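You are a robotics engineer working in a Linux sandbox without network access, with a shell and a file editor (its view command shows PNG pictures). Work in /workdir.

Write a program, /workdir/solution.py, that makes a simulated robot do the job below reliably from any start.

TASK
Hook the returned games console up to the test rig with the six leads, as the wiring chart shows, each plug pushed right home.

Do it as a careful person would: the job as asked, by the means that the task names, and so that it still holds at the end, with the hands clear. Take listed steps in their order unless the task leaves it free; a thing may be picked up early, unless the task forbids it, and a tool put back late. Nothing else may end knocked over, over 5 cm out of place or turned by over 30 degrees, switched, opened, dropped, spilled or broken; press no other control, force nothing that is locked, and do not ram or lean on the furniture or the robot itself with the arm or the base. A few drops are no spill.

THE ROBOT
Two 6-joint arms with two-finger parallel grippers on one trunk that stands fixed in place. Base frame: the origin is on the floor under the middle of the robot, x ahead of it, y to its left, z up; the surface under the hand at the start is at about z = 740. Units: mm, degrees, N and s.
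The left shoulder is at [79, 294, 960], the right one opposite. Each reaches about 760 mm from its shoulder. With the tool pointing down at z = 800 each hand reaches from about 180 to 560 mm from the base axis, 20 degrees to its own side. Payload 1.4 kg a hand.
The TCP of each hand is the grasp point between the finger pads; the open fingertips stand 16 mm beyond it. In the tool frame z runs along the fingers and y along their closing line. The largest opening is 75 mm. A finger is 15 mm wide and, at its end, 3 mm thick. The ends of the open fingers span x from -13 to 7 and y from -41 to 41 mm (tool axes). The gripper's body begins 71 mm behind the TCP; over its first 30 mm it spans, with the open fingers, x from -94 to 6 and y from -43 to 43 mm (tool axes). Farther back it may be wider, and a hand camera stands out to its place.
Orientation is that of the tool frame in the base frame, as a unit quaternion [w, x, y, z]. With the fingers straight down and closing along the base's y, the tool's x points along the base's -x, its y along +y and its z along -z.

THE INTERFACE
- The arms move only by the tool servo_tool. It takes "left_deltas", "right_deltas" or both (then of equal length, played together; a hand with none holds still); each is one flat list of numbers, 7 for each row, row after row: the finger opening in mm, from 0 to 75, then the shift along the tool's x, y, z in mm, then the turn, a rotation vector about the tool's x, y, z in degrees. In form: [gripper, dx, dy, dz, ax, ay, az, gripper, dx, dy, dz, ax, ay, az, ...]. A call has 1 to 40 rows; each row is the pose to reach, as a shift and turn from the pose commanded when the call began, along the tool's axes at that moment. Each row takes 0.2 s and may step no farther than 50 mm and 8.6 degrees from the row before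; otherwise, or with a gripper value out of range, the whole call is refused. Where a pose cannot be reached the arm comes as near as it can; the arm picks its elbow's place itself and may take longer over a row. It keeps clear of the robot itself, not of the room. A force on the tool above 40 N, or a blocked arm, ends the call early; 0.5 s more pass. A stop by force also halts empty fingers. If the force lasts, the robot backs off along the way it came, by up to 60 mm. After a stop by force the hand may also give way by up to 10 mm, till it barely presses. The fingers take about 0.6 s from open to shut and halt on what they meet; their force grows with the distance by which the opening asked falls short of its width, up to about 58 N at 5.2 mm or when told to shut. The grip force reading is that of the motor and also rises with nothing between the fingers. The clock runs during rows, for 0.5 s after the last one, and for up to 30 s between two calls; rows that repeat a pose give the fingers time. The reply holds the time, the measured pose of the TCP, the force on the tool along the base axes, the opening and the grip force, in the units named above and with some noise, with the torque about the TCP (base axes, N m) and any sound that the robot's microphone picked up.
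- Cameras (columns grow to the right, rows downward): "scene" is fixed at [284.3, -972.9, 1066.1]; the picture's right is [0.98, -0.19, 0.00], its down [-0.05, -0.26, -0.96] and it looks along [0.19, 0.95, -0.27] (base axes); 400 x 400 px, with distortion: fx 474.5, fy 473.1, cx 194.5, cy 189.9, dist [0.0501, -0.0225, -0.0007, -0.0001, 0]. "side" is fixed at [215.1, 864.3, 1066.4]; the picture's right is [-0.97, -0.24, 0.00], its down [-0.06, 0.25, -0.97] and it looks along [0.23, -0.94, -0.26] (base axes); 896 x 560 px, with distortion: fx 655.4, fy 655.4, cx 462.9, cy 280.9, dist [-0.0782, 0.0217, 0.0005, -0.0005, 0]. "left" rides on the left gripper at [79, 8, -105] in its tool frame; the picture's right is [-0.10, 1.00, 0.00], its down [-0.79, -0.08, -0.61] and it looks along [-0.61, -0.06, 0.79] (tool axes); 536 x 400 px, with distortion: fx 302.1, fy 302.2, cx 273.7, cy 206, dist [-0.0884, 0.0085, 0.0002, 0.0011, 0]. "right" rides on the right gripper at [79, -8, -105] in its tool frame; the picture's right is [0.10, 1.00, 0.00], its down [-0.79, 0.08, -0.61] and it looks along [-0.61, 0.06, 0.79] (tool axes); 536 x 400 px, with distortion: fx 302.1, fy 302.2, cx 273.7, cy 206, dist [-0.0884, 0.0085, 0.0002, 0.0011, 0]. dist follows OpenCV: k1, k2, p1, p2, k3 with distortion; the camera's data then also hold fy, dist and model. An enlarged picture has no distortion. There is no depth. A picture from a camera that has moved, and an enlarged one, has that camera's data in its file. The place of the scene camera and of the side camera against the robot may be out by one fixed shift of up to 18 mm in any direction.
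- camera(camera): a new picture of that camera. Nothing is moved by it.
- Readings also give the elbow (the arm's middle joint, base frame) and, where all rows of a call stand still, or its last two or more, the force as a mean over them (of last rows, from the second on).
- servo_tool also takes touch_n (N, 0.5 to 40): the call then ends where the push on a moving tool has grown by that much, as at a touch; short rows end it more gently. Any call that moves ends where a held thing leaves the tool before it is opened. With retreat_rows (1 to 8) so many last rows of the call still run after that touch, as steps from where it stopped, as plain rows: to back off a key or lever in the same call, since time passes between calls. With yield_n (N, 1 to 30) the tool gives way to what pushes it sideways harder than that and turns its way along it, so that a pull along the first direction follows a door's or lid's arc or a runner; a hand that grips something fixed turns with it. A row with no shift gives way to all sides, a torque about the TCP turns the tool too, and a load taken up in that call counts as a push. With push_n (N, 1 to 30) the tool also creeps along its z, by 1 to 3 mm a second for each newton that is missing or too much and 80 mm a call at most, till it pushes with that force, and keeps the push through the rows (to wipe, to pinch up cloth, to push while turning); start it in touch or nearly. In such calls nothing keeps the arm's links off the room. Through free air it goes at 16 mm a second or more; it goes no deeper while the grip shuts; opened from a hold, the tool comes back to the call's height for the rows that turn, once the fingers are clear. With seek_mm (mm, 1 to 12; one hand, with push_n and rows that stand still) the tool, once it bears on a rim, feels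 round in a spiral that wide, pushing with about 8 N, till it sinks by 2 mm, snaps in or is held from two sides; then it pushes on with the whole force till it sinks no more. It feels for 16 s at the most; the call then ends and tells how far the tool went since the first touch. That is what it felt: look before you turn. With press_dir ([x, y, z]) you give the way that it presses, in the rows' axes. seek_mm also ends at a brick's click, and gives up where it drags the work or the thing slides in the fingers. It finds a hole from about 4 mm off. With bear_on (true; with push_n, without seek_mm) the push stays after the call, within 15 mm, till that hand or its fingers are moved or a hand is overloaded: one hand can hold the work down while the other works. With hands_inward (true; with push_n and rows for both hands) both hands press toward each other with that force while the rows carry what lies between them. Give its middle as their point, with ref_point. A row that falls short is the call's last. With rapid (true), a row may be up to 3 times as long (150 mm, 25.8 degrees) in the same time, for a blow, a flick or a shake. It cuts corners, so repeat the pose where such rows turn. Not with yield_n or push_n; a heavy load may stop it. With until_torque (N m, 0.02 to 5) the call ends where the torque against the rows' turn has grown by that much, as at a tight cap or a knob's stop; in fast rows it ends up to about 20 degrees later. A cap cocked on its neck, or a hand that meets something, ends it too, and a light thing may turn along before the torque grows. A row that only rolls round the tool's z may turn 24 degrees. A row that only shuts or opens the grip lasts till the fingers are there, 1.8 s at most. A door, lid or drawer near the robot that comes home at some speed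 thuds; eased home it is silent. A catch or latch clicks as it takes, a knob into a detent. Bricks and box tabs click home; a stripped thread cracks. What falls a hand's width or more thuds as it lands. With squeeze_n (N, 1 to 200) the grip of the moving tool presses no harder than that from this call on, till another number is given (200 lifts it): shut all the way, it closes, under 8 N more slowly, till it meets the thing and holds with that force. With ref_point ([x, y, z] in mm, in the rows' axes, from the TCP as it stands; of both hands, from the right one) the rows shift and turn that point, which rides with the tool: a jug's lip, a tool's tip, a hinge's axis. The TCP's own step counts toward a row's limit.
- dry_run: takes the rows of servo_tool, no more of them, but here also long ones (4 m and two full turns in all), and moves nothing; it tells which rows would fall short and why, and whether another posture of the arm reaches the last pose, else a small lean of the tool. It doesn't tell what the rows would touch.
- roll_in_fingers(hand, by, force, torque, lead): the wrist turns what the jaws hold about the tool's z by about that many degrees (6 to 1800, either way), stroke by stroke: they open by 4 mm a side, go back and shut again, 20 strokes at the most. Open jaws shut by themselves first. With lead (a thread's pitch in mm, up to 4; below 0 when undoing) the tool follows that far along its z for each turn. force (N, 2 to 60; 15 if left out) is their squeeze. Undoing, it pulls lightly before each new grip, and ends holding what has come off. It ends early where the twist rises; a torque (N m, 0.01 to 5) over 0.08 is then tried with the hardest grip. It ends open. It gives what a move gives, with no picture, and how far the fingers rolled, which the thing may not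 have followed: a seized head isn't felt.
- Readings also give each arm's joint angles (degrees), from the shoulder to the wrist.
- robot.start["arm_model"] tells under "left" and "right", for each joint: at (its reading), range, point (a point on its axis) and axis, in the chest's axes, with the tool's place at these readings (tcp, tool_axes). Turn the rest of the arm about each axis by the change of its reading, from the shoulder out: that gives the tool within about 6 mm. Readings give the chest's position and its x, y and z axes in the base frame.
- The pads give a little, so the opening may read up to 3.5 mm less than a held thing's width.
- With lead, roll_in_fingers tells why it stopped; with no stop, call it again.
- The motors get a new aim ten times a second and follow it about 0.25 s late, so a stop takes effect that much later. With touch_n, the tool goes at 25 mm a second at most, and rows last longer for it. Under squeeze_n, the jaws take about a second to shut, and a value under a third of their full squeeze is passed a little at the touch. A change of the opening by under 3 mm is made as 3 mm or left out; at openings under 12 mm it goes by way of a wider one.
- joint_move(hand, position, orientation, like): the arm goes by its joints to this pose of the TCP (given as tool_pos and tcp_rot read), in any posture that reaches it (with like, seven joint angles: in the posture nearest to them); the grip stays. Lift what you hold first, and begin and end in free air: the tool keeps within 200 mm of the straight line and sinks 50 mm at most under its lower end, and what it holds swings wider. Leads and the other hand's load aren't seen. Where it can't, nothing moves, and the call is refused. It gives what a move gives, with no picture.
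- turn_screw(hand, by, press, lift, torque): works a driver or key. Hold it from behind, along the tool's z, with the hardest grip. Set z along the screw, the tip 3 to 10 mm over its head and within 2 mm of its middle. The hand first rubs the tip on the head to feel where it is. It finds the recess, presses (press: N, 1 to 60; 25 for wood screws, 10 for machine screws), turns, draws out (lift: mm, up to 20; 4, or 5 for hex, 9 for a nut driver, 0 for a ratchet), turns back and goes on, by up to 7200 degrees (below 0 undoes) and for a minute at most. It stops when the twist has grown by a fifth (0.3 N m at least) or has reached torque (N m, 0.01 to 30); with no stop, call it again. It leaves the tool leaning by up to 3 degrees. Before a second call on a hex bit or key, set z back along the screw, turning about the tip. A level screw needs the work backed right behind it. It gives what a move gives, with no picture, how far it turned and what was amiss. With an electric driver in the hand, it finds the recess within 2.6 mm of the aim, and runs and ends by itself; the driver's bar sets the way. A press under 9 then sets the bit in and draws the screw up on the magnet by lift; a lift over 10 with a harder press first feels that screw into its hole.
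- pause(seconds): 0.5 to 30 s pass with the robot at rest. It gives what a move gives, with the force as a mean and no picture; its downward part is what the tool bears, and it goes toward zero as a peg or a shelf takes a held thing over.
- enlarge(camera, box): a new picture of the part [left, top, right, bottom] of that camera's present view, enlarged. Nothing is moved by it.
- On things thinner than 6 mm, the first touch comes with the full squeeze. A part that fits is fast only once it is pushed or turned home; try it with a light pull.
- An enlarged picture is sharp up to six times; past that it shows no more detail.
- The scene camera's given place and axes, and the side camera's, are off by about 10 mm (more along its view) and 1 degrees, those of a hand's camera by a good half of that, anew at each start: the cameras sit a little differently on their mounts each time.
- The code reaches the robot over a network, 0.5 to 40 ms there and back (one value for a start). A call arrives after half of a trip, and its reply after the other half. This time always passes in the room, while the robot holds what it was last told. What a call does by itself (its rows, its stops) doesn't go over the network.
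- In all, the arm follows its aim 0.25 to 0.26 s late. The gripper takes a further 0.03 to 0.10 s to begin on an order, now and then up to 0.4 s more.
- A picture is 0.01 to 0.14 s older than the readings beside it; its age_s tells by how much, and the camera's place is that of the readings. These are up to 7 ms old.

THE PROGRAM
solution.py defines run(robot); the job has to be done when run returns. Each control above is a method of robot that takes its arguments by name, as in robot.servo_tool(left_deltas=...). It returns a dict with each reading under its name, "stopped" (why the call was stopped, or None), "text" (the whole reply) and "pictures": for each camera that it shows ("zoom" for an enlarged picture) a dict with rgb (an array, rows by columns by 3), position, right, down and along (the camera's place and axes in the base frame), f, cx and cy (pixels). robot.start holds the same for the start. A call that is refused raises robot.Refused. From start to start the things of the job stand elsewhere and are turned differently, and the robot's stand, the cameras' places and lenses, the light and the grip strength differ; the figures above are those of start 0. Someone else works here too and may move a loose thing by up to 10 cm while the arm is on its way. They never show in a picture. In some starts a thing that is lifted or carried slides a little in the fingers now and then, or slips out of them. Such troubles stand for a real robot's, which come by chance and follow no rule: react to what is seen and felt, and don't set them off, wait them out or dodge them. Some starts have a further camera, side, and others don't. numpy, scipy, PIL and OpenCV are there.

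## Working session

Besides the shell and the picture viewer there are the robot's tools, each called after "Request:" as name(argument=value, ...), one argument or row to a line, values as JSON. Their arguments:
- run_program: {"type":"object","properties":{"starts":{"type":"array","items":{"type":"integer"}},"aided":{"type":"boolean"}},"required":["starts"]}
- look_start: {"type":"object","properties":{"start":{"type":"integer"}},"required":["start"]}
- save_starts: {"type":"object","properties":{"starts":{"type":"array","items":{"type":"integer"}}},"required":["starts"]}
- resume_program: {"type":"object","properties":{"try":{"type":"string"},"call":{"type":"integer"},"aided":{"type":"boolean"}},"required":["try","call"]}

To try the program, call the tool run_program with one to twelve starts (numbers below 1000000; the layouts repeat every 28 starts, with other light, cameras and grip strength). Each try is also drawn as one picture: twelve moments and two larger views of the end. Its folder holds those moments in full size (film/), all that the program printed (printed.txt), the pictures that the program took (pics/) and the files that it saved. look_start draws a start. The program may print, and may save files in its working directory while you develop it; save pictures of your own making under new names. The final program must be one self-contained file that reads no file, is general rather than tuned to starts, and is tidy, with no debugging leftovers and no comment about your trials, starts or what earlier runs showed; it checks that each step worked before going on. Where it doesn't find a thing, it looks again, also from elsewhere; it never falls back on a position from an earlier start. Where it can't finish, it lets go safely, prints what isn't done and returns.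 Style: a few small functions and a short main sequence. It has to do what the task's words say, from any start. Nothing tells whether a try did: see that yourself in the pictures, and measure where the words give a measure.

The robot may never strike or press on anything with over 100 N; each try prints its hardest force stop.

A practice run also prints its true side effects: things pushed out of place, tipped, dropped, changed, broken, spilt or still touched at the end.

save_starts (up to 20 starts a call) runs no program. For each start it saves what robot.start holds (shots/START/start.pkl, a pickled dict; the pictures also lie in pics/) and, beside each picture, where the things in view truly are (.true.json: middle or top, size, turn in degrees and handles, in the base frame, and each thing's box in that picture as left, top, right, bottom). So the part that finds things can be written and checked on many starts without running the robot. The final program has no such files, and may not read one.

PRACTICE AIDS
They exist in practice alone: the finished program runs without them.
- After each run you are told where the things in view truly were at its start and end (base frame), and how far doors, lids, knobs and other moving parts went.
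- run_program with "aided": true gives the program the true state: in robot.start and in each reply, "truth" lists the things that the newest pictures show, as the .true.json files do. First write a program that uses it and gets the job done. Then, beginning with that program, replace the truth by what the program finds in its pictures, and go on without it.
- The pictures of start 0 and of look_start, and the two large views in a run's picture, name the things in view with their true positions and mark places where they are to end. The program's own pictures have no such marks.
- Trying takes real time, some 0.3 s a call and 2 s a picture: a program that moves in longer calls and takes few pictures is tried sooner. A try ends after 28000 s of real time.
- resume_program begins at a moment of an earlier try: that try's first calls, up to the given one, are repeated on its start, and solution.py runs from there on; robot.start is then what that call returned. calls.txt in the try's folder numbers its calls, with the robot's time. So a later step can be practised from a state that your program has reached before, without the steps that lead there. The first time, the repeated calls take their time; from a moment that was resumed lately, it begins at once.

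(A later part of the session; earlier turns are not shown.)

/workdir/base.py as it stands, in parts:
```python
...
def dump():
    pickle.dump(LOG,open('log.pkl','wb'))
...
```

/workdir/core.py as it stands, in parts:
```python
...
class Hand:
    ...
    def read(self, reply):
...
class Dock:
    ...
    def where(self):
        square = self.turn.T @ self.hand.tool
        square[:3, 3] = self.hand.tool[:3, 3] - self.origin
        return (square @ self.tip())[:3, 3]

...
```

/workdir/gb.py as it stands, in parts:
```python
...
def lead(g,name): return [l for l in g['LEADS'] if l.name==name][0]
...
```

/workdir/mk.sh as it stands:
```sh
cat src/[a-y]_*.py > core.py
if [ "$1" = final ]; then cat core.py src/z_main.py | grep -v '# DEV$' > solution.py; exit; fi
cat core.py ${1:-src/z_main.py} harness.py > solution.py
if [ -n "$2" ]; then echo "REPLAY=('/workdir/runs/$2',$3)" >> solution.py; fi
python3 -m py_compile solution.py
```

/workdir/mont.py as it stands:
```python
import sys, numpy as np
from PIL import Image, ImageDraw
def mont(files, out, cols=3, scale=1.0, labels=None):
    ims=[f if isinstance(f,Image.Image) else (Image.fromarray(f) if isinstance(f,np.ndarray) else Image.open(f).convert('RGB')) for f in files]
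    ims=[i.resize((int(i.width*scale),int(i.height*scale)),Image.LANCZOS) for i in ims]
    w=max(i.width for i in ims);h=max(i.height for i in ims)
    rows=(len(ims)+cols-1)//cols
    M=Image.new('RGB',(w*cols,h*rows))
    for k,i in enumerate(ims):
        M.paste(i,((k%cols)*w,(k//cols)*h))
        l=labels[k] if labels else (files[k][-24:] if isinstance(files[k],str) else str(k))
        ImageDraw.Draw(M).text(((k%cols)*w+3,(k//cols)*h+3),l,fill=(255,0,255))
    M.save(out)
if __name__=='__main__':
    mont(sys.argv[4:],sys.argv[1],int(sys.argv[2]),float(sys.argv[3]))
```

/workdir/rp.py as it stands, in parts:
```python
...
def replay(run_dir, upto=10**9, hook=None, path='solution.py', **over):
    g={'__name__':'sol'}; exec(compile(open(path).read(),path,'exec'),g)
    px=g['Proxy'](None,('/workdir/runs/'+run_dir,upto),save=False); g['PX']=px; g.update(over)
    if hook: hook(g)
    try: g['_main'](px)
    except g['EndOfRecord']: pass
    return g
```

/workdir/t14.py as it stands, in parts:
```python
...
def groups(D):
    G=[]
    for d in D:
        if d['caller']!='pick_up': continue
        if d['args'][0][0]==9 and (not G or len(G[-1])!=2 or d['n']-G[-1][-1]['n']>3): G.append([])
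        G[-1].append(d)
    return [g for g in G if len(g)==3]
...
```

```bash
cd /workdir && cat > t55.py <<'E'
import re,glob,numpy as np
H={'black':13,'red':12,'green':12,'white':10,'blue':10,'yellow':14}
rows=[];grips=[]
for d in sorted(glob.glob('runs/02[5-9]_start*')+glob.glob('runs/034_start*')):
    try: L=open(d+'/log.txt').read().split('\n')
    except: continue
    faces=[]; name=None; hold=None
    for i,l in enumerate(L):
        m=re.match(r'\[\d+ \d+s\] (rig|console) face \[(.*)\] (\d+)',l)
        if m and int(m[3])>=15 and len(faces)<4: faces.append([float(v) for v in m[2].split()])
        m=re.match(r'\[\d+ \d+s\] == (\w+) ',l)
        if m and m[1] in H:
            name=m[1]
            p=re.match(r'\[\d+ \d+s\] plug \[(.*?)\] (\S+) .*\] (\S+)$',L[i-1])
            if p and float(p[3])>0.88 and len(faces)==4:
                xyz=[float(v) for v in p[1].split()]; f=faces[:2] if name in('black','red','green') else faces[2:]
                s=1 if name in('black','red','green') else -1
                rows.append((xyz[0],xyz[1]*s,xyz[2]-740-H[name]/2,f[0][2]-774,f[1][2]-774,f[0][4],f[1][4],float(p[2])*s,f[0][3]*s,f[1][3]*s,f[0][1]*s,f[1][1]*s))
r=np.array(rows);print(len(r),r[:,2].std(),np.percentile(r[:,2],[0,1,5,50,95,99,100]))
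print('faces',r[:,3].std(),r[:,4].std(),r[:,3].mean())
for nm,A in dict(rig=np.c_[r[:,3]],con=np.c_[r[:,4]],mean=np.c_[(r[:,3]+r[:,4])/2],
    near=np.c_[np.where(r[:,1]>150,r[:,3],r[:,4])],
    nearx=np.c_[np.where(r[:,1]>150,r[:,3],r[:,4])*r[:,0]/535],
    nearp=np.c_[np.where(r[:,1]>150,r[:,3],r[:,4]),np.where(r[:,1]>150,r[:,5],r[:,6])*(535-r[:,0])/57.3,np.where(r[:,1]>150,r[:,5],r[:,6])]).items():
    A=np.c_[A,np.ones(len(r))]; c=np.linalg.lstsq(A,r[:,2],rcond=None)[0]; e=r[:,2]-A@c
    print(nm,c.round(2),e.std().round(2),np.percentile(e,[0,1,5,95,99,100]).round(1))
E
python3 t55.py
```

```text
459 4.522008094043554 [-14.6    -7.742  -5.21    0.6     9.1    15.268  19.2  ]
faces 7.653259823724676 7.598461081048881 1.208714596949889
rig [0.44 0.45] 3.01 [-18.5  -6.8  -4.3   5.5   8.2  10.7]
con [0.42 0.54] 3.22 [-18.1  -6.5  -4.4   6.1  10.2  12.1]
mean [0.44 0.48] 3.08 [-18.4  -6.8  -4.1   5.9   9.3  10.9]
near [0.41 0.49] 3.26 [-18.3  -6.8  -4.5   6.   10.3  12.1]
nearx [0.53 0.43] 3.19 [-18.9  -6.1  -4.2   6.2   9.6  11.8]
nearp [ 0.66  0.14  0.54 -0.03] 3.07 [-17.6  -5.9  -4.5   5.3   9.4  11.9]
```

```bash
cd /workdir && cat > t56.py <<'E'
import re,glob,numpy as np
for d in sorted(glob.glob('runs/02[5-9]_start*')+glob.glob('runs/034_start*')):
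    try: L=open(d+'/log.txt').read().split('\n')
    except: continue
    hold=None;name=''
    for i,l in enumerate(L):
        m=re.match(r'\[(\d+) \d+s\] hold (\S+) \((.*)\) (\S+)',l)
        if m: hold=m.groups(); downs=[]
        m=re.match(r'\[\d+ \d+s\] (==|PULL) (\w+) ',l)
        if m: name=m[2]
        m=re.match(r'\[\d+ \d+s\] down (\S+) (\S+) (\S+)',l)
        if m: downs.append(m.groups())
        m=re.match(r'\[\d+ \d+s\] (width \S+|CROWDED some.*|FAILED \w+ some.*)',l)
        if m and hold and float(hold[3])<12: print(d[5:],name,hold,downs,m[1][:22]); hold=None
E
python3 t56.py | tr -d "'" | cut -c1-170
```

```text
027_start31 blue (87, -4, 0, 0, 25, 6.1) [(-7, [-0.2, 0.5), (5, [-0.2, 0.2)] width -1.0
027_start39 red (73, -4, 0, 0, 25, 3.96) [(-7, [1.3, 0.7), (5, [0.4, 0.7)] width -0.9
028_start30 black (146, 22, -18, 0, 25, -14.33) [(-7, [12.8, 1.4), (5, [14.4, 3.9)] width -13.0
028_start30 blue (902, -4, 0, 0, 25, 7.9) [(-7, [-0.5, -0.1), (5, [-0.6, -0.1)] width -0.8
028_start30 blue (971, -4, 0, 0, 25, 9.27) [(-7, [-0.3, -1.2), (5, [-0.8, -0.9)] width -0.8
028_start31 red (266, -4, 6, 0, 25, 8.77) [(-7, [-0.2, -0.4), (5, [-0.9, -2.9)] width -0.7
028_start31 blue (691, -4, 0, 0, 25, 5.65) [(-7, [1.4, -1.3), (5, [1.6, -1.)] width -1.0
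028_start32 red (212, -4, 0, 0, 35, 5.02) [(-7, [2.5, 0.8), (5, [0.5, -2.4)] width -1.0
028_start32 red (279, -4, 0, 0, 25, 3.91) [(-7, [0., -0.5), (5, [-0.3, -0.7)] width -0.8
028_start37 red (232, 12, -18, 0, 25, 10.95) [(-7, [0.5, -0.2), (5, [0.7, 1.)] width -21.0
028_start37 red (272, 22, -18, 0, 25, 3.94) [(-7, [0.3, -4.1), (5, [0., -0.8)] width -19.0
028_start37 red (309, 32, 9, 0, 25, 2.42) [(-7, [1.4, -0.4), (5, [-0.2, 1.1), (9, [-0.4, 1.)] width -19.8
028_start37 red (342, -4, 6, 0, 25, 6.9) [(-7, [0.1, 0.2), (5, [-2.4, 0.6)] width -0.8
028_start37 red (516, -4, 0, 0, 25, 5.54) [(-7, [1.6, -1.1), (5, [-2.1, 2.8)] width -1.0
028_start39 black (218, 12, -18, 0, 25, 7.76) [(-7, [-0.7, 1.3), (5, [-1.4, -8.8)] width -13.0
028_start41 red (370, -4, 6, 0, 25, 5.74) [(-7, [0.1, -0.4), (5, [0.3, 0.3)] width -0.9
028_start45 red (196, -4, 6, 0, 35, 5.12) [(-7, [1.2, 1.2), (5, [2.1, 2.)] width -0.8
028_start45 blue (455, -4, -12, 0, 25, 4.45) [(-7, [3.2, 3.9)] CROWDED something is i
028_start45 blue (466, 12, -9, 0, 25, 8.5) [(-7, [0.8, -0.1), (5, [1.3, -7.8)] width -11.7
028_start45 blue (524, -4, 0, 0, 25, 9.59) [(-7, [-4.4, 18.3)] CROWDED something is i
028_start46 blue (565, -4, 0, 0, 25, 4.71) [(-7, [2.6, -2.4), (5, [0.4, 0.2)] width -1.2
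028_start49 red (385, -4, 6, 0, 25, 11.12) [(-7, [-0.5, -1.3), (5, [-0.8, -0.7), (9, [-0.9, -0.7)] width -0.6
028_start49 blue (768, -4, -12, 0, 25, 3.38) [(-7, [1.4, -1.2), (5, [1.4, -1.6)] width -1.2
028_start50 green (870, -4, 0, 0, 35, 2.29) [(-7, [2.4, -1.5), (5, [1.3, -1.9)] width -0.8
028_start50 red (1009, -4, 0, 0, 25, 4.13) [(-7, [0.2, -0.6), (5, [0., -0.)] width -0.5
028_start53 red (200, -4, 0, 0, 30, 7.17) [(-7, [0.5, 2.1), (5, [-0.2, -0.7)] width -0.8
028_start53 red (256, -4, 0, 0, 25, 4.88) [(-7, [1., 0.2), (5, [0.8, 0.3)] width -0.8
029_start37 red (79, 12, 9, 0, 25, 1.7) [(-7, [1.5, 1.6), (5, [1.6, 0.6)] width -21.0
029_start37 red (117, 22, 18, 0, 25, -0.64) [(-7, [1.4, 1.), (5, [-0.5, 2.8), (9, [0.4, 4.)] width -18.8
029_start37 red (149, -4, 6, 0, 25, 7.12) [(-7, [-1.5, -2.5), (5, [0.3, -0.5), (9, [0.3, -0.)] width -1.0
029_start53 red (195, -4, 0, 0, 30, 7.4) [(-7, [0.2, 1.4), (5, [0.2, -0.1)] width -0.8
029_start58 blue (551, -4, 0, 0, 25, 9.16) [(-7, [-0.3, -0.5), (5, [0.3, -0.6)] width -0.9
029_start58 blue (610, -4, 0, 0, 25, 9.05) [(-7, [0.5, 0.2), (5, [0.4, 0.3)] width -0.9
029_start59 blue (55, 12, 0, 0, 25, 11.89) [(-7, [0.5, -0.6), (5, [2., -5.3)] width -17.0
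029_start59 red (458, -4, 6, 0, 25, 9.3) [(-7, [0.7, 0.3), (5, [0.4, -1.6)] width -0.3
029_start63 yellow (631, -4, 0, 0, 25, 11.32) [(-7, [0., -0.7), (5, [-0.4, -0.5)] width -1.1
029_start66 red (57, 12, 0, 0, 25, 5.03) [(-7, [2., 2.4), (5, [1.8, 2.1)] width -21.0
029_start66 red (505, -4, 0, 0, 25, 3.35) [(-7, [4.4, -4.), (5, [2.3, -0.1)] width -0.5
029_start67 red (77, -4, 0, 0, 25, 4.76) [(-7, [0.4, 2.4), (5, [-1.7, -1.1)] width -0.3
029_start69 red (208, -4, 0, 0, 25, 9.37) [(-7, [0.6, 1.4), (5, [-0.2, 0.7)] width -1.0
029_start71 red (73, -4, 12, 0, 25, 3.44) [(-7, [0.6, 1.7), (5, [0.2, 1.3)] width -0.8
029_start73 blue (55, 12, -9, 0, 25, 5.83) [(-7, [0.9, -0.4), (5, [1.5, -5.)] width -1.3
029_start73 red (88, -4, 6, 0, 35, 5.43) [(-7, [0.3, -0.2), (5, [1.1, 1.9)] width -0.7
029_start73 blue (548, -4, 0, 0, 25, 2.81) [(-7, [0.1, -0.6), (5, [0.5, -0.2)] width -0.8
029_start77 red (89, -4, 6, 0, 25, 10.71) [(-7, [0.8, 1.1), (5, [-1.1, 0.2), (9, [-1.1, 0.4)] width -0.9
029_start77 blue (679, -4, -12, 0, 25, 1.06) [(-7, [0.2, 0.2), (5, [0.1, -0.6)] width -1.2
029_start78 green (628, -4, 0, 0, 35, 9.53) [(-7, [5.3, -1.8), (5, [2.7, 0.8)] width -1.0
029_start78 red (915, -4, -6, 0, 25, 5.56) [(-7, [0.7, -2.9), (5, [0.7, 0.)] width -0.5
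034_start101 blue (55, 12, -9, 0, 25, 5.52) [(-7, 0.52, -0.8), (5, -7.25, 0.4)] width -0.7
034_start101 red (87, -4, 6, 0, 35, 4.25) [(-7, 2.71, 1.55), (5, 2.37, 2.55)] width -0.8
034_start101 blue (539, -4, -6, 0, 25, 4.62) [(-7, -0.01, 0.65), (5, -0.25, 0.05)] width -0.4
034_start101 blue (600, -4, 6, 0, 25, 3.25) [(-7, 0.14, 0.91), (5, -0.47, 1.61)] width -0.4
034_start101 blue (634, -4, 12, 0, 25, -0.32) [(-7, 0.67, 1.7), (5, -4.98, 3.0)] width -0.7
034_start107 blue (596, -4, 0, 0, 25, 8.69) [(-7, 0.49, 0.05), (5, 1.5, 1.95)] width -0.8
034_start107 blue (659, -4, 0, 0, 25, 11.6) [(-7, 1.08, 0.84), (5, 0.47, -1.26)] width -0.8
034_start110 red (55, 12, 9, 0, 25, 9.46) [(-7, 2.93, 1.63), (5, 5.59, 7.13)] width -21.0
034_start110 red (224, -4, 12, 0, 25, 0.8) [(-7, -2.47, 22.36)] CROWDED something is i
034_start110 red (235, 12, 9, 0, 25, 6.44) [(-7, 0.15, 0.7), (5, 5.63, 0.9)] width -21.0
034_start110 blue (1054, -4, 0, 0, 25, 11.25) [(-7, -0.25, 0.72), (5, 0.28, 0.22)] width -1.0
034_start66 red (57, 12, 0, 0, 25, 5.61) [(-7, 5.08, 4.7), (5, 2.25, 6.1)] width -21.0
034_start67 black (55, 12, -9, 0, 25, 2.52) [(-7, 0.01, 0.15), (5, 1.21, 0.85)] width -0.8
034_start69 red (222, -4, 0, 0, 25, 9.53) [(-7, 1.69, -1.19), (5, 1.25, 1.81)] width -0.5
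034_start69 white (971, 12, 17, 180, 25, 10.0) [(-7, -4.98, 6.54), (5, -6.44, 11.74)] width -15.5
034_start77 red (73, -4, 0, 0, 25, 2.16) [(-7, 2.68, 1.33), (5, 0.05, -0.87)] width -0.5
034_start77 blue (683, -4, -12, 0, 25, 1.57) [(-7, -0.05, -0.47), (5, -0.45, 0.93)] width -1.1
034_start86 blue (600, -4, -6, 0, 25, 8.74) [(-7, -1.51, 0.73), (5, -1.4, 0.23)] width -0.9
034_start86 blue (670, -4, 0, 0, 25, 7.58) [(-7, -0.31, 0.24), (5, 0.75, 0.14)] width -0.7
034_start87 blue (55, 12, 0, 0, 25, 10.37) [(-7, -1.94, 0.63), (5, -0.82, 1.63)] width -1.3
034_start93 red (73, -4, 12, 0, 25, -0.6) [(-7, 1.17, 0.77), (5, -2.12, 4.67)] width -21.0
034_start93 red (85, 12, 18, 0, 25, -18.64) [(-7, -0.77, 17.44), (5, -3.38, 23.14)] FAILED connect somethi
034_start93 red (185, 12, -9, 0, 25, 1.56) [(-7, -3.28, 1.87), (5, -1.69, 4.47)] width -21.0
034_start93 red (223, 22, 18, 0, 25, -13.75) [(-7, 1.82, 16.72), (5, -0.31, 22.12)] FAILED connect somethi
034_start93 red (259, 32, 18, 0, 25, -10.91) [(-7, -1.96, 13.36), (5, -4.09, 18.66)] width -21.0
034_start93 red (986, -4, -6, 0, 25, 4.35) [(-7, -0.37, 0.65), (5, -1.39, -1.15)] width -0.8
034_start95 black (88, -4, -12, 0, 25, 2.17) [(-7, -0.86, 1.06), (5, -1.69, 0.46)] width -0.7
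034_start99 red (234, -4, 12, 0, 25, 3.77) [(-7, 2.06, 1.13), (5, 1.69, 0.23)] width -0.1
```

```bash
cd /workdir && cat grab.py gb.py rp.py; ls grab | head -50 | tr '\n' ' '; ls -d runs/02[5-9]* runs/034* | tr '\n' ' '; df -h . | tail -1
```

```text
"""grab.py: replay a run and collect the arguments of see_lying/spot_plugs for offline tests"""
import sys, pickle, numpy as np, os
from rp import replay
def collect(run, upto=10**9, path='sol029.py'):
    out=[]
    def hook(g):
        fp, sp = g['fit_plug'], g['spot_plugs']
        def vd(view): return dict(rgb=view.raw, camera=view.camera.copy(), focus=view.focus, centre=view.centre, dist=view.dist, clear=view.clear.copy(), tool=view.tool)
        V=g['View']; init=V.__init__
        def __init__(self,p): init(self,p); self.raw=p['rgb']
        V.__init__=__init__
        def fit_plug(view,lead,prior,spread,tries,bench):
            r=fp(view,lead,prior,spread,tries,bench)
            f=sys._getframe(1)
            out.append(dict(kind=f.f_code.co_name,by=f.f_back.f_code.co_name,n=g['PX'].n,run=run,view=vd(view),lead=lead.name,prior=prior,spread=spread,tries=tries,bench=bench,res=r,truth=g['plugs_true'](g['PX'].last,lead.name)))
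            return r
        def spot_plugs(view,lead):
            r=sp(view,lead); f=sys._getframe(1)
            h=[f.f_locals.get('hand') or f.f_back.f_locals.get('hand')][0]
            out.append(dict(kind='spot',by=f.f_code.co_name,n=g['PX'].n,run=run,view=vd(view),lead=lead.name,res=r,faces=dict(h.faces) if h else None,turns=dict(h.turns) if h else None,bench=h.bench if h else None,truth=g['plugs_true'](g['PX'].last,lead.name)))
            return r
        g['fit_plug'],g['spot_plugs']=fit_plug,spot_plugs
    try: replay(run,upto,hook,path)
    except Exception as e: print('ERR',run,repr(e))
    return out
if __name__=='__main__':
    os.makedirs('grab',exist_ok=True)
    for run in sys.argv[2:]:
        o=collect(run,path=sys.argv[1])
        import cv2
        for e in o:
            v=e['view']; v['rgb']=cv2.imencode('.png',v['rgb'])[1]; v['clear']=cv2.imencode('.png',v['clear'])[1]
        pickle.dump(o,open(f'grab/{run}.pkl','wb')); print(run,len(o),flush=True)
import pickle, numpy as np, cv2, glob, sys
from mont import mont
np.set_printoptions(precision=1, suppress=True, linewidth=200)
def code(src='src'):
    g={'say':lambda *a:None}
    exec(compile(''.join(open(f).read() for f in sorted(glob.glob(src+'/*.py'))),'core','exec'),g); return g
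def load(s,run=29): return pickle.load(open(f'grab/{run:03d}_start{s}.pkl','rb'))
def mkview(g,v):
    V=g['View'].__new__(g['View']); V.raw=cv2.imdecode(v['rgb'],1); V.rgb=cv2.GaussianBlur(V.raw.astype(np.float32),(0,0),0.6)
    V.camera=v['camera'].copy(); V.focus=v['focus']; V.centre=v['centre']; V.dist=v['dist']; V.clear=cv2.imdecode(v['clear'],0); V.tool=v['tool']; return V
def lead(g,name): return [l for l in g['LEADS'] if l.name==name][0]
E=[(0,1),(0,2),(0,4),(1,3),(1,5),(2,3),(2,6),(3,7),(4,5),(4,6),(5,7),(6,7)]
def draw(g,V,L,poses,cols=((255,255,0),(255,0,255),(0,255,255),(0,255,0),(255,128,0)),flip=True):
    im=np.ascontiguousarray((255*(V.raw/255)**.8).astype(np.uint8))
    for T,c in zip(poses,cols*9):
        p=V.pixel(g['apply'](T,g['body_corners'](L)))
        for a,b in E: cv2.line(im,tuple(np.int32(p[a]*16)),tuple(np.int32(p[b]*16)),c,1,cv2.LINE_AA,4)
        q=V.pixel(g['apply'](T,[(0,0,0),(L.tip,0,0)])); cv2.line(im,tuple(np.int32(q[0]*16)),tuple(np.int32(q[1]*16)),c,1,cv2.LINE_AA,4)
    im=cv2.resize(im,(536,400),interpolation=cv2.INTER_AREA)
    return im[::-1,::-1].copy() if flip else im
"""offline replay: python3 rp.py run_dir [upto]; executes solution.py on the record with hooks drawing into IMS"""
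import sys, os, numpy as np
def replay(run_dir, upto=10**9, hook=None, path='solution.py', **over):
    g={'__name__':'sol'}; exec(compile(open(path).read(),path,'exec'),g)
    px=g['Proxy'](None,('/workdir/runs/'+run_dir,upto),save=False); g['PX']=px; g.update(over)
    if hook: hook(g)
    try: g['_main'](px)
    except g['EndOfRecord']: pass
    return g
029_start37.pkl 029_start37.truth 029_start53.pkl 029_start53.truth 029_start58.pkl 029_start58.truth 029_start59.pkl 029_start59.truth 029_start63.pkl 029_start63.truth 029_start66.pkl 029_start66.truth 029_start67.pkl 029_start67.truth 029_start69.pkl 029_start69.truth 029_start71.pkl 029_start71.truth 029_start73.pkl 029_start73.truth 029_start77.pkl 029_start77.truth 029_start78.pkl 029_start78.truth runs/025_start11 runs/025_start9 runs/026_start31 runs/026_start54 runs/027_start31 runs/027_start37 runs/027_start39 runs/028_start30 runs/028_start31 runs/028_start32 runs/028_start35 runs/028_start37 runs/028_start39 runs/028_start41 runs/028_start45 runs/028_start46 runs/028_start49 runs/028_start50 runs/028_start53 runs/029_start37 runs/029_start53 runs/029_start58 runs/029_start59 runs/029_start63 runs/029_start66 runs/029_start67 runs/029_start69 runs/029_start71 runs/029_start73 runs/029_start77 runs/029_start78 runs/034_start101 runs/034_start107 runs/034_start110 runs/034_start66 runs/034_start67 runs/034_start69 runs/034_start77 runs/034_start86 runs/034_start87 runs/034_start93 runs/034_start95 runs/034_start99 /dev/vda        252G   11G   71G  13% /
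```

```bash
cd /workdir && cat > t57.py <<'E'
import sys,pickle,glob,numpy as np,cv2,os
from rp import replay
class Stop(BaseException): pass
for d in sys.argv[1:]:
    run=os.path.basename(d); out={'views':{}}
    def hook(g):
        V=g['View']; init=V.__init__
        def __init__(self,p): init(self,p); self.raw=p['rgb']
        V.__init__=__init__
        sv=g['survey']
        def survey(hand,shift=0):
            vs=sv(hand,shift)
            out['views'][hand.side]=[dict(rgb=cv2.imencode('.png',v.raw)[1],camera=v.camera.copy(),focus=v.focus,centre=v.centre,dist=v.dist,clear=cv2.imencode('.png',v.clear)[1],tool=v.tool) for v in vs]
            out[hand.side]=dict(faces=dict(hand.faces),turns=dict(hand.turns),bench=hand.bench)
            return vs
        g['survey']=survey
        pj=g['plan_jobs']
        def plan_jobs(docks,ends):
            out['ends']={l.name:e for l,e in ends.items()}; out['order']=[j.lead.name for j in pj(docks,ends)]
            out['origins']={d.socket.label:d.origin for d in docks}
            raise Stop
        g['plan_jobs']=plan_jobs
    try: replay(run,80,hook)
    except Stop: pickle.dump(out,open(f'grab/{run}.look','wb')); print(run,out['order'],flush=True)
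    except Exception as e: print(run,'ERR',repr(e))
E
cp solution.py sol034.py; cp -r src src_old7
(python3 t57.py runs/028_start* runs/029_start[35]* runs/029_start6[369] > tmp/l1.txt 2>&1 &) ; python3 t57.py runs/034_start* runs/029_start7* runs/029_start67 runs/02[567]_start* ; sleep 20; cat tmp/l1.txt
```

```text
034_start101 ['red', 'black', 'white', 'blue', 'yellow', 'green']
034_start107 ['green', 'red', 'black', 'white', 'blue', 'yellow']
034_start110 ['green', 'red', 'black', 'white', 'yellow', 'blue']
034_start66 ['green', 'red', 'black', 'blue', 'yellow', 'white']
034_start67 ['red', 'black', 'green', 'yellow', 'blue', 'white']
034_start69 ['green', 'red', 'black', 'blue', 'yellow', 'white']
034_start77 ['red', 'green', 'black', 'white', 'blue', 'yellow']
034_start86 ['red', 'black', 'green', 'white', 'blue', 'yellow']
034_start87 ['white', 'blue', 'green', 'red', 'black', 'yellow']
034_start93 ['red', 'green', 'black', 'blue', 'white', 'yellow']
034_start95 ['black', 'green', 'red', 'yellow', 'blue', 'white']
034_start99 ['blue', 'red', 'black', 'green', 'yellow', 'white']
029_start71 ['red', 'black', 'green', 'blue', 'yellow', 'white']
029_start73 ['red', 'black', 'white', 'blue', 'yellow', 'green']
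029_start77 ['red', 'green', 'black', 'white', 'blue', 'yellow']
029_start78 ['white', 'blue', 'yellow', 'green', 'red', 'black']
029_start67 ['red', 'black', 'green', 'yellow', 'blue', 'white']
025_start11 ERR IndexError('list index out of range')
025_start9 ERR IndexError('list index out of range')
026_start31 ERR IndexError('list index out of range')
026_start54 ERR IndexError('list index out of range')
027_start31 ERR IndexError('list index out of range')
027_start37 ERR IndexError('list index out of range')
027_start39 ERR IndexError('list index out of range')
028_start30 ERR IndexError('list index out of range')
028_start31 ERR IndexError('list index out of range')
028_start32 ERR IndexError('list index out of range')
028_start35 ERR IndexError('list index out of range')
028_start37 ERR IndexError('list index out of range')
028_start39 ERR IndexError('list index out of range')
028_start41 ERR IndexError('list index out of range')
028_start45 ERR IndexError('list index out of range')
028_start46 ERR IndexError('list index out of range')
028_start49 ERR IndexError('list index out of range')
028_start50 ERR IndexError('list index out of range')
028_start53 ERR IndexError('list index out of range')
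029_start37 ['red', 'green', 'black', 'blue', 'white', 'yellow']
029_start53 ['green', 'red', 'black', 'blue', 'white', 'yellow']
029_start58 ['red', 'black', 'green', 'white', 'blue', 'yellow']
029_start59 ['white', 'blue', 'green', 'red', 'black', 'yellow']
029_start63 ['green', 'red', 'black', 'blue', 'yellow', 'white']
029_start66 ['green', 'red', 'black', 'blue', 'yellow', 'white']
029_start69 ['green', 'red', 'black', 'blue', 'yellow', 'white']
```

```bash
cd /workdir && sh mk.sh && echo "BUDGET=52" >> solution.py && sed -i 's/^def say(\*a):\n    line/X/' solution.py && tail -3 solution.py
```

```text
        if t and issubclass(t, self.kind):
            say('FAILED', tb.tb_frame.f_code.co_name, v); return True
BUDGET=52
```

Request:
run_program(
  starts=[28,29,32,33,34,36,40,42,44,46,47,48],
  aided=true,
)

```text
start 28: the program ran to its end; ended at 80 s after 52 calls; force stops 0; side effects: none; picture: runs/035_start28/film.png
truly, at the start (base frame, mm): black lead middle [297.0, 98.0, 742.0]; black plug middle [278.0, 306.0, 746.0], turned 5.0 degrees; black plug middle [315.0, -110.0, 746.0], turned -175.0 degrees; red lead middle [497.0, 212.0, 742.0]; red plug middle [499.0, 420.0, 746.0], turned -1.0 degrees; red plug middle [495.0, 5.0, 746.0], turned 179.0 degrees; green lead middle [389.0, 202.0, 743.0]; green plug middle [384.0, 370.0, 746.0], turned 2.0 degrees; green plug middle [393.0, 34.0, 746.0], turned -178.0 degrees; white lead middle [349.0, -189.0, 742.0]; white plug middle [354.0, -26.0, 745.0], turned 1.0 degrees; white plug middle [328.0, -351.0, 745.0], turned 169.0 degrees; blue lead middle [467.0, -307.0, 742.0]; blue plug middle [451.0, -99.0, 745.0], turned 4.0 degrees; blue plug middle [483.0, -515.0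, 745.0], turned -176.0 degrees; yellow lead middle [384.0, -291.0, 742.0]
truly, at the end (base frame, mm): black lead middle [297.0, 98.0, 742.0]; black plug middle [278.0, 306.0, 746.0], turned 5.0 degrees; black plug middle [315.0, -110.0, 746.0], turned -175.0 degrees; red lead middle [497.0, 212.0, 742.0]; red plug middle [499.0, 420.0, 746.0], turned -1.0 degrees; red plug middle [495.0, 5.0, 746.0], turned 179.0 degrees; green lead middle [389.0, 202.0, 743.0]; green plug middle [384.0, 370.0, 746.0], turned 2.0 degrees; green plug middle [393.0, 34.0, 746.0], turned -178.0 degrees; white lead middle [349.0, -189.0, 742.0]; white plug middle [354.0, -26.0, 745.0], turned 1.0 degrees; white plug middle [328.0, -351.0, 745.0], turned 169.0 degrees; blue lead middle [467.0, -307.0, 742.0]; blue plug middle [451.0, -99.0, 745.0], turned 4.0 degrees; blue plug middle [483.0, -515.0, 745.0], turned -176.0 degrees; yellow lead middle [384.0, -291.0, 742.0]
[53 80s] seated? budget

start 29: the program ran to its end; ended at 53 s after 52 calls; force stops 0; side effects: none; picture: runs/035_start29/film.png
truly, at the start (base frame, mm): black lead middle [390.0, 245.0, 742.0]; black plug middle [398.0, 453.0, 746.0], turned -3.0 degrees; black plug middle [380.0, 36.0, 746.0], turned -180.0 degrees; red lead middle [493.0, 202.0, 742.0]; red plug middle [499.0, 409.0, 746.0], turned -2.0 degrees; red plug middle [487.0, -5.0, 746.0], turned 178.0 degrees; green lead middle [392.0, 175.0, 744.0]; green plug middle [358.0, 339.0, 746.0], turned 10.0 degrees; green plug middle [429.0, 11.0, 746.0], turned -168.0 degrees; white lead middle [352.0, -210.0, 742.0]; white plug middle [345.0, -47.0, 745.0], turned 3.0 degrees; white plug middle [359.0, -374.0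, 745.0], turned -177.0 degrees; blue lead middle [483.0, -342.0, 742.0]; blue plug middle [471.0, -134.0, 745.0], turned 3.0 degrees; blue plug middle [494.0, -550.0, 745.0], turned -177.0 degrees; yellow lead middle [395.0, -248.0, 742.0]
truly, at the end (base frame, mm): black lead middle [390.0, 245.0, 742.0]; black plug middle [398.0, 453.0, 746.0], turned -3.0 degrees; black plug middle [380.0, 36.0, 746.0], turned -180.0 degrees; red lead middle [493.0, 202.0, 742.0]; red plug middle [499.0, 409.0, 746.0], turned -2.0 degrees; red plug middle [487.0, -5.0, 746.0], turned 178.0 degrees; green lead middle [392.0, 175.0, 744.0]; green plug middle [358.0, 339.0, 746.0], turned 10.0 degrees; green plug middle [429.0, 11.0, 746.0], turned -168.0 degrees; white lead middle [352.0, -210.0, 742.0]; white plug middle [345.0, -47.0, 745.0], turned 3.0 degrees; white plug middle [359.0, -374.0, 745.0], turned -177.0 degrees; blue lead middle [483.0, -342.0, 742.0]; blue plug middle [471.0, -134.0, 745.0], turned 3.0 degrees; blue plug middle [494.0, -550.0, 745.0], turned -177.0 degrees; yellow lead middle [395.0, -248.0, 742.0]
[53 52s] seated? budget

start 32: the program ran to its end; ended at 65 s after 52 calls; force stops 0; side effects: none; picture: runs/035_start32/film.png
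truly, at the start (base frame, mm): black lead middle [349.0, 18.0, 742.0]; black plug middle [385.0, 223.0, 746.0], turned -10.0 degrees; black plug middle [312.0, -188.0, 746.0], turned 170.0 degrees; red lead middle [485.0, 141.0, 742.0]; red plug middle [491.0, 348.0, 746.0], turned -2.0 degrees; red plug middle [478.0, -67.0, 746.0], turned 178.0 degrees; green lead middle [406.0, 120.0, 743.0]; green plug middle [425.0, 287.0, 746.0], turned -7.0 degrees; green plug middle [386.0, -47.0, 746.0], turned 173.0 degrees; white lead middle [378.0, -389.0, 742.0]; white plug middle [378.0, -225.0, 745.0], turned 0.0 degrees; white plug middle [379.0, -552.0, 745.0], turned -180.0 degrees; blue lead middle [483.0, -430.0, 742.0]; blue plug middle [473.0, -221.0, 745.0], turned 3.0 degrees; blue plug middle [494.0, -638.0, 745.0], turned -177.0 degrees; yellow lead middle [323.0, -297.0, 744.0]
truly, at the end (base frame, mm): black lead middle [349.0, 18.0, 742.0]; black plug middle [385.0, 223.0, 746.0], turned -10.0 degrees; black plug middle [312.0, -188.0, 746.0], turned 170.0 degrees; red lead middle [485.0, 141.0, 742.0]; red plug middle [491.0, 348.0, 746.0], turned -2.0 degrees; red plug middle [478.0, -67.0, 746.0], turned 178.0 degrees; green lead middle [406.0, 120.0, 743.0]; green plug middle [425.0, 287.0, 746.0], turned -7.0 degrees; green plug middle [386.0, -47.0, 746.0], turned 173.0 degrees; white lead middle [378.0, -389.0, 742.0]; white plug middle [378.0, -225.0, 745.0], turned 0.0 degrees; white plug middle [379.0, -552.0, 745.0], turned -180.0 degrees; blue lead middle [483.0, -430.0, 742.0]; blue plug middle [473.0, -221.0, 745.0], turned 3.0 degrees; blue plug middle [494.0, -638.0, 745.0], turned -177.0 degrees; yellow lead middle [323.0, -297.0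, 744.0]
[53 65s] seated? budget

start 33: the program ran to its end; ended at 59 s after 52 calls; force stops 0; side effects: none; picture: runs/035_start33/film.png
truly, at the start (base frame, mm): black lead middle [384.0, 27.0, 742.0]; black plug middle [409.0, 234.0, 746.0], turned -7.0 degrees; black plug middle [356.0, -180.0, 746.0], turned 171.0 degrees; red lead middle [484.0, 124.0, 742.0]; red plug middle [490.0, 331.0, 746.0], turned -2.0 degrees; red plug middle [478.0, -84.0, 746.0], turned 178.0 degrees; green lead middle [445.0, 102.0, 743.0]; green plug middle [445.0, 270.0, 746.0], turned 0.0 degrees; green plug middle [445.0, -66.0, 746.0], turned -180.0 degrees; white lead middle [314.0, -279.0, 742.0]; white plug middle [276.0, -120.0, 745.0], turned 14.0 degrees; white plug middle [353.0, -438.0, 745.0], turned -166.0 degrees; blue lead middle [406.0, -293.0, 745.0]; blue plug middle [350.0, -93.0, 746.0], turned 14.0 degrees; blue plug middle [471.0, -490.0, 745.0], turned -163.0 degrees; yellow lead middle [405.0, -388.0, 742.0]
truly, at the end (base frame, mm): black lead middle [384.0, 27.0, 742.0]; black plug middle [409.0, 234.0, 746.0], turned -7.0 degrees; black plug middle [356.0, -180.0, 746.0], turned 171.0 degrees; red lead middle [484.0, 124.0, 742.0]; red plug middle [490.0, 331.0, 746.0], turned -2.0 degrees; red plug middle [478.0, -84.0, 746.0], turned 178.0 degrees; green lead middle [445.0, 102.0, 743.0]; green plug middle [445.0, 270.0, 746.0], turned 0.0 degrees; green plug middle [445.0, -66.0, 746.0], turned -180.0 degrees; white lead middle [314.0, -279.0, 742.0]; white plug middle [276.0, -120.0, 745.0], turned 14.0 degrees; white plug middle [353.0, -438.0, 745.0], turned -166.0 degrees; blue lead middle [406.0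, -293.0, 745.0]; blue plug middle [350.0, -93.0, 746.0], turned 14.0 degrees; blue plug middle [471.0, -490.0, 745.0], turned -163.0 degrees; yellow lead middle [405.0, -388.0, 742.0]
[53 59s] seated? budget

start 34: the program ran to its end; ended at 55 s after 52 calls; force stops 0; side effects: none; picture: runs/035_start34/film.png
truly, at the start (base frame, mm): black lead middle [326.0, 152.0, 742.0]; black plug middle [280.0, 353.0, 746.0], turned 11.0 degrees; black plug middle [374.0, -49.0, 746.0], turned -174.0 degrees; red lead middle [487.0, 211.0, 742.0]; red plug middle [495.0, 418.0, 746.0], turned -2.0 degrees; red plug middle [478.0, 3.0, 746.0], turned 178.0 degrees; green lead middle [316.0, 61.0, 744.0]; green plug middle [378.0, 217.0, 746.0], turned -21.0 degrees; green plug middle [250.0, -93.0, 746.0], turned 157.0 degrees; white lead middle [445.0, -288.0, 742.0]; white plug middle [445.0, -125.0, 745.0], turned 0.0 degrees; white plug middle [445.0, -451.0, 745.0], turned 180.0 degrees; blue lead middle [491.0, -309.0, 742.0]; blue plug middle [488.0, -100.0, 745.0], turned 1.0 degrees; blue plug middle [495.0, -517.0, 745.0], turned -179.0 degrees; yellow lead middle [352.0, -300.0, 742.0]
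truly, at the end (base frame, mm): black lead middle [326.0, 152.0, 742.0]; black plug middle [280.0, 353.0, 746.0], turned 11.0 degrees; black plug middle [374.0, -49.0, 746.0], turned -174.0 degrees; red lead middle [487.0, 211.0, 742.0]; red plug middle [495.0, 418.0, 746.0], turned -2.0 degrees; red plug middle [478.0, 3.0, 746.0], turned 178.0 degrees; green lead middle [316.0, 61.0, 744.0]; green plug middle [378.0, 217.0, 746.0], turned -21.0 degrees; green plug middle [250.0, -93.0, 746.0], turned 157.0 degrees; white lead middle [445.0, -288.0, 742.0]; white plug middle [445.0, -125.0, 745.0], turned 0.0 degrees; white plug middle [445.0, -451.0, 745.0], turned 180.0 degrees; blue lead middle [491.0, -309.0, 742.0]; blue plug middle [488.0, -100.0, 745.0], turned 1.0 degrees; blue plug middle [495.0, -517.0, 745.0], turned -179.0 degrees; yellow lead middle [352.0, -300.0, 742.0]
[53 55s] seated? budget

start 36: the program ran to its end; ended at 67 s after 52 calls; force stops 0; side effects: none; picture: runs/035_start36/film.png
truly, at the start (base frame, mm): black lead middle [339.0, 107.0, 742.0]; black plug middle [379.0, 311.0, 746.0], turned -11.0 degrees; black plug middle [298.0, -98.0, 746.0], turned 169.0 degrees; red lead middle [480.0, 202.0, 742.0]; red plug middle [480.0, 409.0, 746.0], turned 0.0 degrees; red plug middle [480.0, -5.0, 746.0], turned 180.0 degrees; green lead middle [407.0, 211.0, 743.0]; green plug middle [427.0, 378.0, 746.0], turned -7.0 degrees; green plug middle [386.0, 44.0, 746.0], turned 173.0 degrees; white lead middle [360.0, -207.0, 742.0]; white plug middle [344.0, -44.0, 745.0], turned 6.0 degrees; white plug middle [365.0, -370.0, 745.0], turned 178.0 degrees; blue lead middle [506.0, -348.0, 742.0];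 blue plug middle [481.0, -142.0, 745.0], turned 7.0 degrees; blue plug middle [532.0, -555.0, 745.0], turned -173.0 degrees; yellow lead middle [406.0, -291.0, 742.0]
truly, at the end (base frame, mm): black lead middle [339.0, 107.0, 742.0]; black plug middle [379.0, 311.0, 746.0], turned -11.0 degrees; black plug middle [298.0, -98.0, 746.0], turned 169.0 degrees; red lead middle [480.0, 202.0, 742.0]; red plug middle [480.0, 409.0, 746.0], turned 0.0 degrees; red plug middle [480.0, -5.0, 746.0], turned 180.0 degrees; green lead middle [407.0, 211.0, 743.0]; green plug middle [427.0, 378.0, 746.0], turned -7.0 degrees; green plug middle [386.0, 44.0, 746.0], turned 173.0 degrees; white lead middle [360.0, -207.0, 742.0]; white plug middle [344.0, -44.0, 745.0], turned 6.0 degrees; white plug middle [365.0, -370.0, 745.0], turned 178.0 degrees; blue lead middle [506.0, -348.0, 742.0]; blue plug middle [481.0, -142.0, 745.0], turned 7.0 degrees; blue plug middle [532.0, -555.0, 745.0], turned -173.0 degrees; yellow lead middle [406.0, -291.0, 742.0]
[53 67s] seated? budget

start 40: the program ran to its end; ended at 88 s after 52 calls; force stops 0; side effects: none; picture: runs/035_start40/film.png
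truly, at the start (base frame, mm): black lead middle [329.0, 128.0, 742.0]; black plug middle [346.0, 336.0, 746.0], turned -5.0 degrees; black plug middle [312.0, -80.0, 746.0], turned 175.0 degrees; red lead middle [490.0, 205.0, 742.0]; red plug middle [483.0, 413.0, 746.0], turned 2.0 degrees; red plug middle [496.0, -2.0, 746.0], turned -178.0 degrees; green lead middle [433.0, 246.0, 743.0]; green plug middle [428.0, 414.0, 746.0], turned 2.0 degrees; green plug middle [438.0, 78.0, 746.0], turned -178.0 degrees; white lead middle [401.0, -238.0, 742.0]; white plug middle [363.0, -79.0, 745.0], turned 14.0 degrees; white plug middle [440.0, -396.0, 745.0], turned -166.0 degrees; blue lead middle [480.0, -315.0, 742.0]; blue plug middle [465.0, -107.0, 745.0], turned 4.0 degrees; blue plug middle [494.0, -523.0, 745.0], turned -176.0 degrees; yellow lead middle [334.0, -220.0, 742.0]
truly, at the end (base frame, mm): black lead middle [329.0, 128.0, 742.0]; black plug middle [346.0, 336.0, 746.0], turned -5.0 degrees; black plug middle [312.0, -80.0, 746.0], turned 175.0 degrees; red lead middle [490.0, 205.0, 742.0]; red plug middle [483.0, 413.0, 746.0], turned 2.0 degrees; red plug middle [496.0, -2.0, 746.0], turned -178.0 degrees; green lead middle [433.0, 246.0, 743.0]; green plug middle [428.0, 414.0, 746.0], turned 2.0 degrees; green plug middle [438.0, 78.0, 746.0], turned -178.0 degrees; white lead middle [401.0, -238.0, 742.0]; white plug middle [363.0, -79.0, 745.0], turned 14.0 degrees; white plug middle [440.0, -396.0, 745.0], turned -166.0 degrees; blue lead middle [480.0, -315.0, 742.0]; blue plug middle [465.0, -107.0, 745.0], turned 4.0 degrees; blue plug middle [494.0, -523.0, 745.0], turned -176.0 degrees; yellow lead middle [334.0, -220.0,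 742.0]
[53 88s] seated? budget

start 42: the program ran to its end; ended at 54 s after 52 calls; force stops 0; side effects: none; picture: runs/035_start42/film.png
truly, at the start (base frame, mm): black lead middle [341.0, 156.0, 742.0]; black plug middle [328.0, 364.0, 746.0], turned 3.0 degrees; black plug middle [353.0, -53.0, 746.0], turned -177.0 degrees; red lead middle [483.0, 211.0, 742.0]; red plug middle [488.0, 419.0, 746.0], turned -1.0 degrees; red plug middle [478.0, 4.0, 746.0], turned 179.0 degrees; green lead middle [393.0, 219.0, 743.0]; green plug middle [394.0, 387.0, 746.0], turned -1.0 degrees; green plug middle [391.0, 52.0, 746.0], turned 179.0 degrees; white lead middle [445.0, -288.0, 742.0]; white plug middle [445.0, -125.0, 745.0], turned 0.0 degrees; white plug middle [445.0, -451.0, 745.0], turned 180.0 degrees; blue lead middle [473.0, -314.0, 742.0]; blue plug middle [479.0, -106.0, 745.0], turned -2.0 degrees; blue plug middle [466.0, -523.0, 745.0], turned 178.0 degrees; yellow lead middle [308.0, -227.0, 742.0]
truly, at the end (base frame, mm): black lead middle [341.0, 156.0, 742.0]; black plug middle [328.0, 364.0, 746.0], turned 3.0 degrees; black plug middle [353.0, -53.0, 746.0], turned -177.0 degrees; red lead middle [483.0, 211.0, 742.0]; red plug middle [488.0, 419.0, 746.0], turned -1.0 degrees; red plug middle [478.0, 4.0, 746.0], turned 179.0 degrees; green lead middle [393.0, 219.0, 743.0]; green plug middle [394.0, 387.0, 746.0], turned -1.0 degrees; green plug middle [391.0, 52.0, 746.0], turned 179.0 degrees; white lead middle [445.0, -288.0, 742.0]; white plug middle [445.0, -125.0, 745.0], turned 0.0 degrees; white plug middle [445.0, -451.0, 745.0], turned 180.0 degrees; blue lead middle [473.0, -314.0, 742.0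]; blue plug middle [479.0, -106.0, 745.0], turned -2.0 degrees; blue plug middle [466.0, -523.0, 745.0], turned 178.0 degrees; yellow lead middle [308.0, -227.0, 742.0]
[53 54s] seated? budget

start 44: the program ran to its end; ended at 68 s after 52 calls; force stops 0; side effects: none; picture: runs/035_start44/film.png
truly, at the start (base frame, mm): black lead middle [283.0, 74.0, 742.0]; black plug middle [269.0, 283.0, 746.0], turned 4.0 degrees; black plug middle [291.0, -134.0, 746.0], turned 180.0 degrees; red lead middle [486.0, 202.0, 742.0]; red plug middle [482.0, 409.0, 746.0], turned 1.0 degrees; red plug middle [489.0, -6.0, 746.0], turned -179.0 degrees; green lead middle [438.0, 190.0, 743.0]; green plug middle [447.0, 358.0, 746.0], turned -3.0 degrees; green plug middle [430.0, 23.0, 746.0], turned 177.0 degrees; white lead middle [366.0, -180.0, 742.0]; white plug middle [365.0, -16.0, 745.0], turned 0.0 degrees; white plug middle [367.0, -343.0, 745.0], turned -180.0 degrees; blue lead middle [482.0, -318.0, 742.0]; blue plug middle [490.0, -110.0, 745.0], turned -2.0 degrees; blue plug middle [474.0, -527.0, 745.0], turned 178.0 degrees; yellow lead middle [332.0, -272.0, 742.0]
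truly, at the end (base frame, mm): black lead middle [283.0, 74.0, 742.0]; black plug middle [269.0, 283.0, 746.0], turned 4.0 degrees; black plug middle [291.0, -134.0, 746.0], turned 180.0 degrees; red lead middle [486.0, 202.0, 742.0]; red plug middle [482.0, 409.0, 746.0], turned 1.0 degrees; red plug middle [489.0, -6.0, 746.0], turned -179.0 degrees; green lead middle [438.0, 190.0, 743.0]; green plug middle [447.0, 358.0, 746.0], turned -3.0 degrees; green plug middle [430.0, 23.0, 746.0], turned 177.0 degrees; white lead middle [366.0, -180.0, 742.0]; white plug middle [365.0, -16.0, 745.0], turned 0.0 degrees; white plug middle [367.0, -343.0, 745.0], turned -180.0 degrees; blue lead middle [482.0, -318.0, 742.0]; blue plug middle [490.0, -110.0, 745.0], turned -2.0 degrees; blue plug middle [474.0, -527.0, 745.0], turned 178.0 degrees; yellow lead middle [332.0, -272.0, 742.0]
[53 68s] seated? budget

start 46: the program ran to its end; ended at 60 s after 52 calls; force stops 0; side effects: none; picture: runs/035_start46/film.png
truly, at the start (base frame, mm): black lead middle [345.0, 314.0, 743.0]; black plug middle [339.0, 522.0, 746.0], turned 1.0 degrees; black plug middle [381.0, 109.0, 747.0], turned -160.0 degrees; red lead middle [373.0, 237.0, 742.0]; red plug middle [376.0, 444.0, 746.0], turned -1.0 degrees; red plug middle [369.0, 30.0, 746.0], turned -179.0 degrees; green lead middle [453.0, 348.0, 743.0]; green plug middle [460.0, 516.0, 746.0], turned -2.0 degrees; green plug middle [446.0, 180.0, 746.0], turned 178.0 degrees; white lead middle [325.0, -76.0, 742.0]; white plug middle [317.0, 87.0, 745.0], turned 3.0 degrees; white plug middle [334.0, -239.0, 745.0], turned -177.0 degrees; blue lead middle [477.0, -182.0, 742.0];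 blue plug middle [470.0, 27.0, 745.0], turned 2.0 degrees; blue plug middle [483.0, -390.0, 745.0], turned -178.0 degrees; yellow lead middle [430.0, -160.0, 742.0]
truly, at the end (base frame, mm): black lead middle [345.0, 314.0, 743.0]; black plug middle [339.0, 522.0, 746.0], turned 1.0 degrees; black plug middle [381.0, 109.0, 747.0], turned -160.0 degrees; red lead middle [373.0, 237.0, 742.0]; red plug middle [376.0, 444.0, 746.0], turned -1.0 degrees; red plug middle [369.0, 30.0, 746.0], turned -179.0 degrees; green lead middle [453.0, 348.0, 743.0]; green plug middle [460.0, 516.0, 746.0], turned -2.0 degrees; green plug middle [446.0, 180.0, 746.0], turned 178.0 degrees; white lead middle [325.0, -76.0, 742.0]; white plug middle [317.0, 87.0, 745.0], turned 3.0 degrees; white plug middle [334.0, -239.0, 745.0], turned -177.0 degrees; blue lead middle [477.0, -182.0, 742.0]; blue plug middle [470.0, 27.0, 745.0], turned 2.0 degrees; blue plug middle [483.0, -390.0, 745.0], turned -178.0 degrees; yellow lead middle [430.0, -160.0, 742.0]
[53 60s] seated? budget

start 47: the program ran to its end; ended at 56 s after 52 calls; force stops 0; side effects: none; picture: runs/035_start47/film.png
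truly, at the start (base frame, mm): black lead middle [353.0, 151.0, 742.0]; black plug middle [368.0, 360.0, 746.0], turned -4.0 degrees; black plug middle [338.0, -57.0, 746.0], turned 176.0 degrees; red lead middle [482.0, 168.0, 742.0]; red plug middle [478.0, 376.0, 746.0], turned 1.0 degrees; red plug middle [486.0, -39.0, 746.0], turned -179.0 degrees; green lead middle [409.0, 138.0, 743.0]; green plug middle [431.0, 305.0, 746.0], turned -7.0 degrees; green plug middle [387.0, -28.0, 746.0], turned 173.0 degrees; white lead middle [358.0, -292.0, 742.0]; white plug middle [377.0, -131.0, 745.0], turned -3.0 degrees; white plug middle [321.0, -452.0, 745.0], turned 164.0 degrees; blue lead middle [457.0, -335.0, 742.0]; blue plug middle [459.0, -127.0, 745.0], turned -1.0 degrees; blue plug middle [455.0, -544.0, 745.0], turned 179.0 degrees; yellow lead middle [385.0, -349.0, 742.0]
truly, at the end (base frame, mm): black lead middle [353.0, 151.0, 742.0]; black plug middle [368.0, 360.0, 746.0], turned -4.0 degrees; black plug middle [338.0, -57.0, 746.0], turned 176.0 degrees; red lead middle [482.0, 168.0, 742.0]; red plug middle [478.0, 376.0, 746.0], turned 1.0 degrees; red plug middle [486.0, -39.0, 746.0], turned -179.0 degrees; green lead middle [409.0, 138.0, 743.0]; green plug middle [431.0, 305.0, 746.0], turned -7.0 degrees; green plug middle [387.0, -28.0, 746.0], turned 173.0 degrees; white lead middle [358.0, -292.0, 742.0]; white plug middle [377.0, -131.0, 745.0], turned -3.0 degrees; white plug middle [321.0, -452.0, 745.0], turned 164.0 degrees; blue lead middle [457.0, -335.0, 742.0]; blue plug middle [459.0, -127.0, 745.0], turned -1.0 degrees; blue plug middle [455.0, -544.0, 745.0], turned 179.0 degrees; yellow lead middle [385.0, -349.0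, 742.0]
[53 56s] seated? budget

start 48: the program ran to its end; ended at 58 s after 52 calls; force stops 0; side effects: none; picture: runs/035_start48/film.png
truly, at the start (base frame, mm): black lead middle [378.0, 137.0, 742.0]; black plug middle [376.0, 346.0, 746.0], turned 0.0 degrees; black plug middle [379.0, -72.0, 746.0], turned -180.0 degrees; red lead middle [500.0, 99.0, 742.0]; red plug middle [500.0, 307.0, 746.0], turned 0.0 degrees; red plug middle [499.0, -108.0, 746.0], turned 180.0 degrees; green lead middle [445.0, 74.0, 743.0]; green plug middle [460.0, 241.0, 746.0], turned -5.0 degrees; green plug middle [431.0, -94.0, 746.0], turned 175.0 degrees; white lead middle [316.0, -313.0, 742.0]; white plug middle [354.0, -154.0, 745.0], turned -14.0 degrees; white plug middle [278.0, -472.0, 745.0], turned 166.0 degrees; blue lead middle [458.0, -391.0, 742.0]; blue plug middle [448.0, -183.0, 745.0], turned 3.0 degrees; blue plug middle [469.0, -600.0, 745.0], turned -177.0 degrees; yellow lead middle [412.0, -385.0, 742.0]
truly, at the end (base frame, mm): black lead middle [378.0, 137.0, 742.0]; black plug middle [376.0, 346.0, 746.0], turned 0.0 degrees; black plug middle [379.0, -72.0, 746.0], turned -180.0 degrees; red lead middle [500.0, 99.0, 742.0]; red plug middle [500.0, 307.0, 746.0], turned 0.0 degrees; red plug middle [499.0, -108.0, 746.0], turned 180.0 degrees; green lead middle [445.0, 74.0, 743.0]; green plug middle [460.0, 241.0, 746.0], turned -5.0 degrees; green plug middle [431.0, -94.0, 746.0], turned 175.0 degrees; white lead middle [316.0, -313.0, 742.0]; white plug middle [354.0, -154.0, 745.0], turned -14.0 degrees; white plug middle [278.0, -472.0, 745.0], turned 166.0 degrees; blue lead middle [458.0, -391.0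, 742.0]; blue plug middle [448.0, -183.0, 745.0], turned 3.0 degrees; blue plug middle [469.0, -600.0, 745.0], turned -177.0 degrees; yellow lead middle [412.0, -385.0, 742.0]
[53 58s] seated? budget
```

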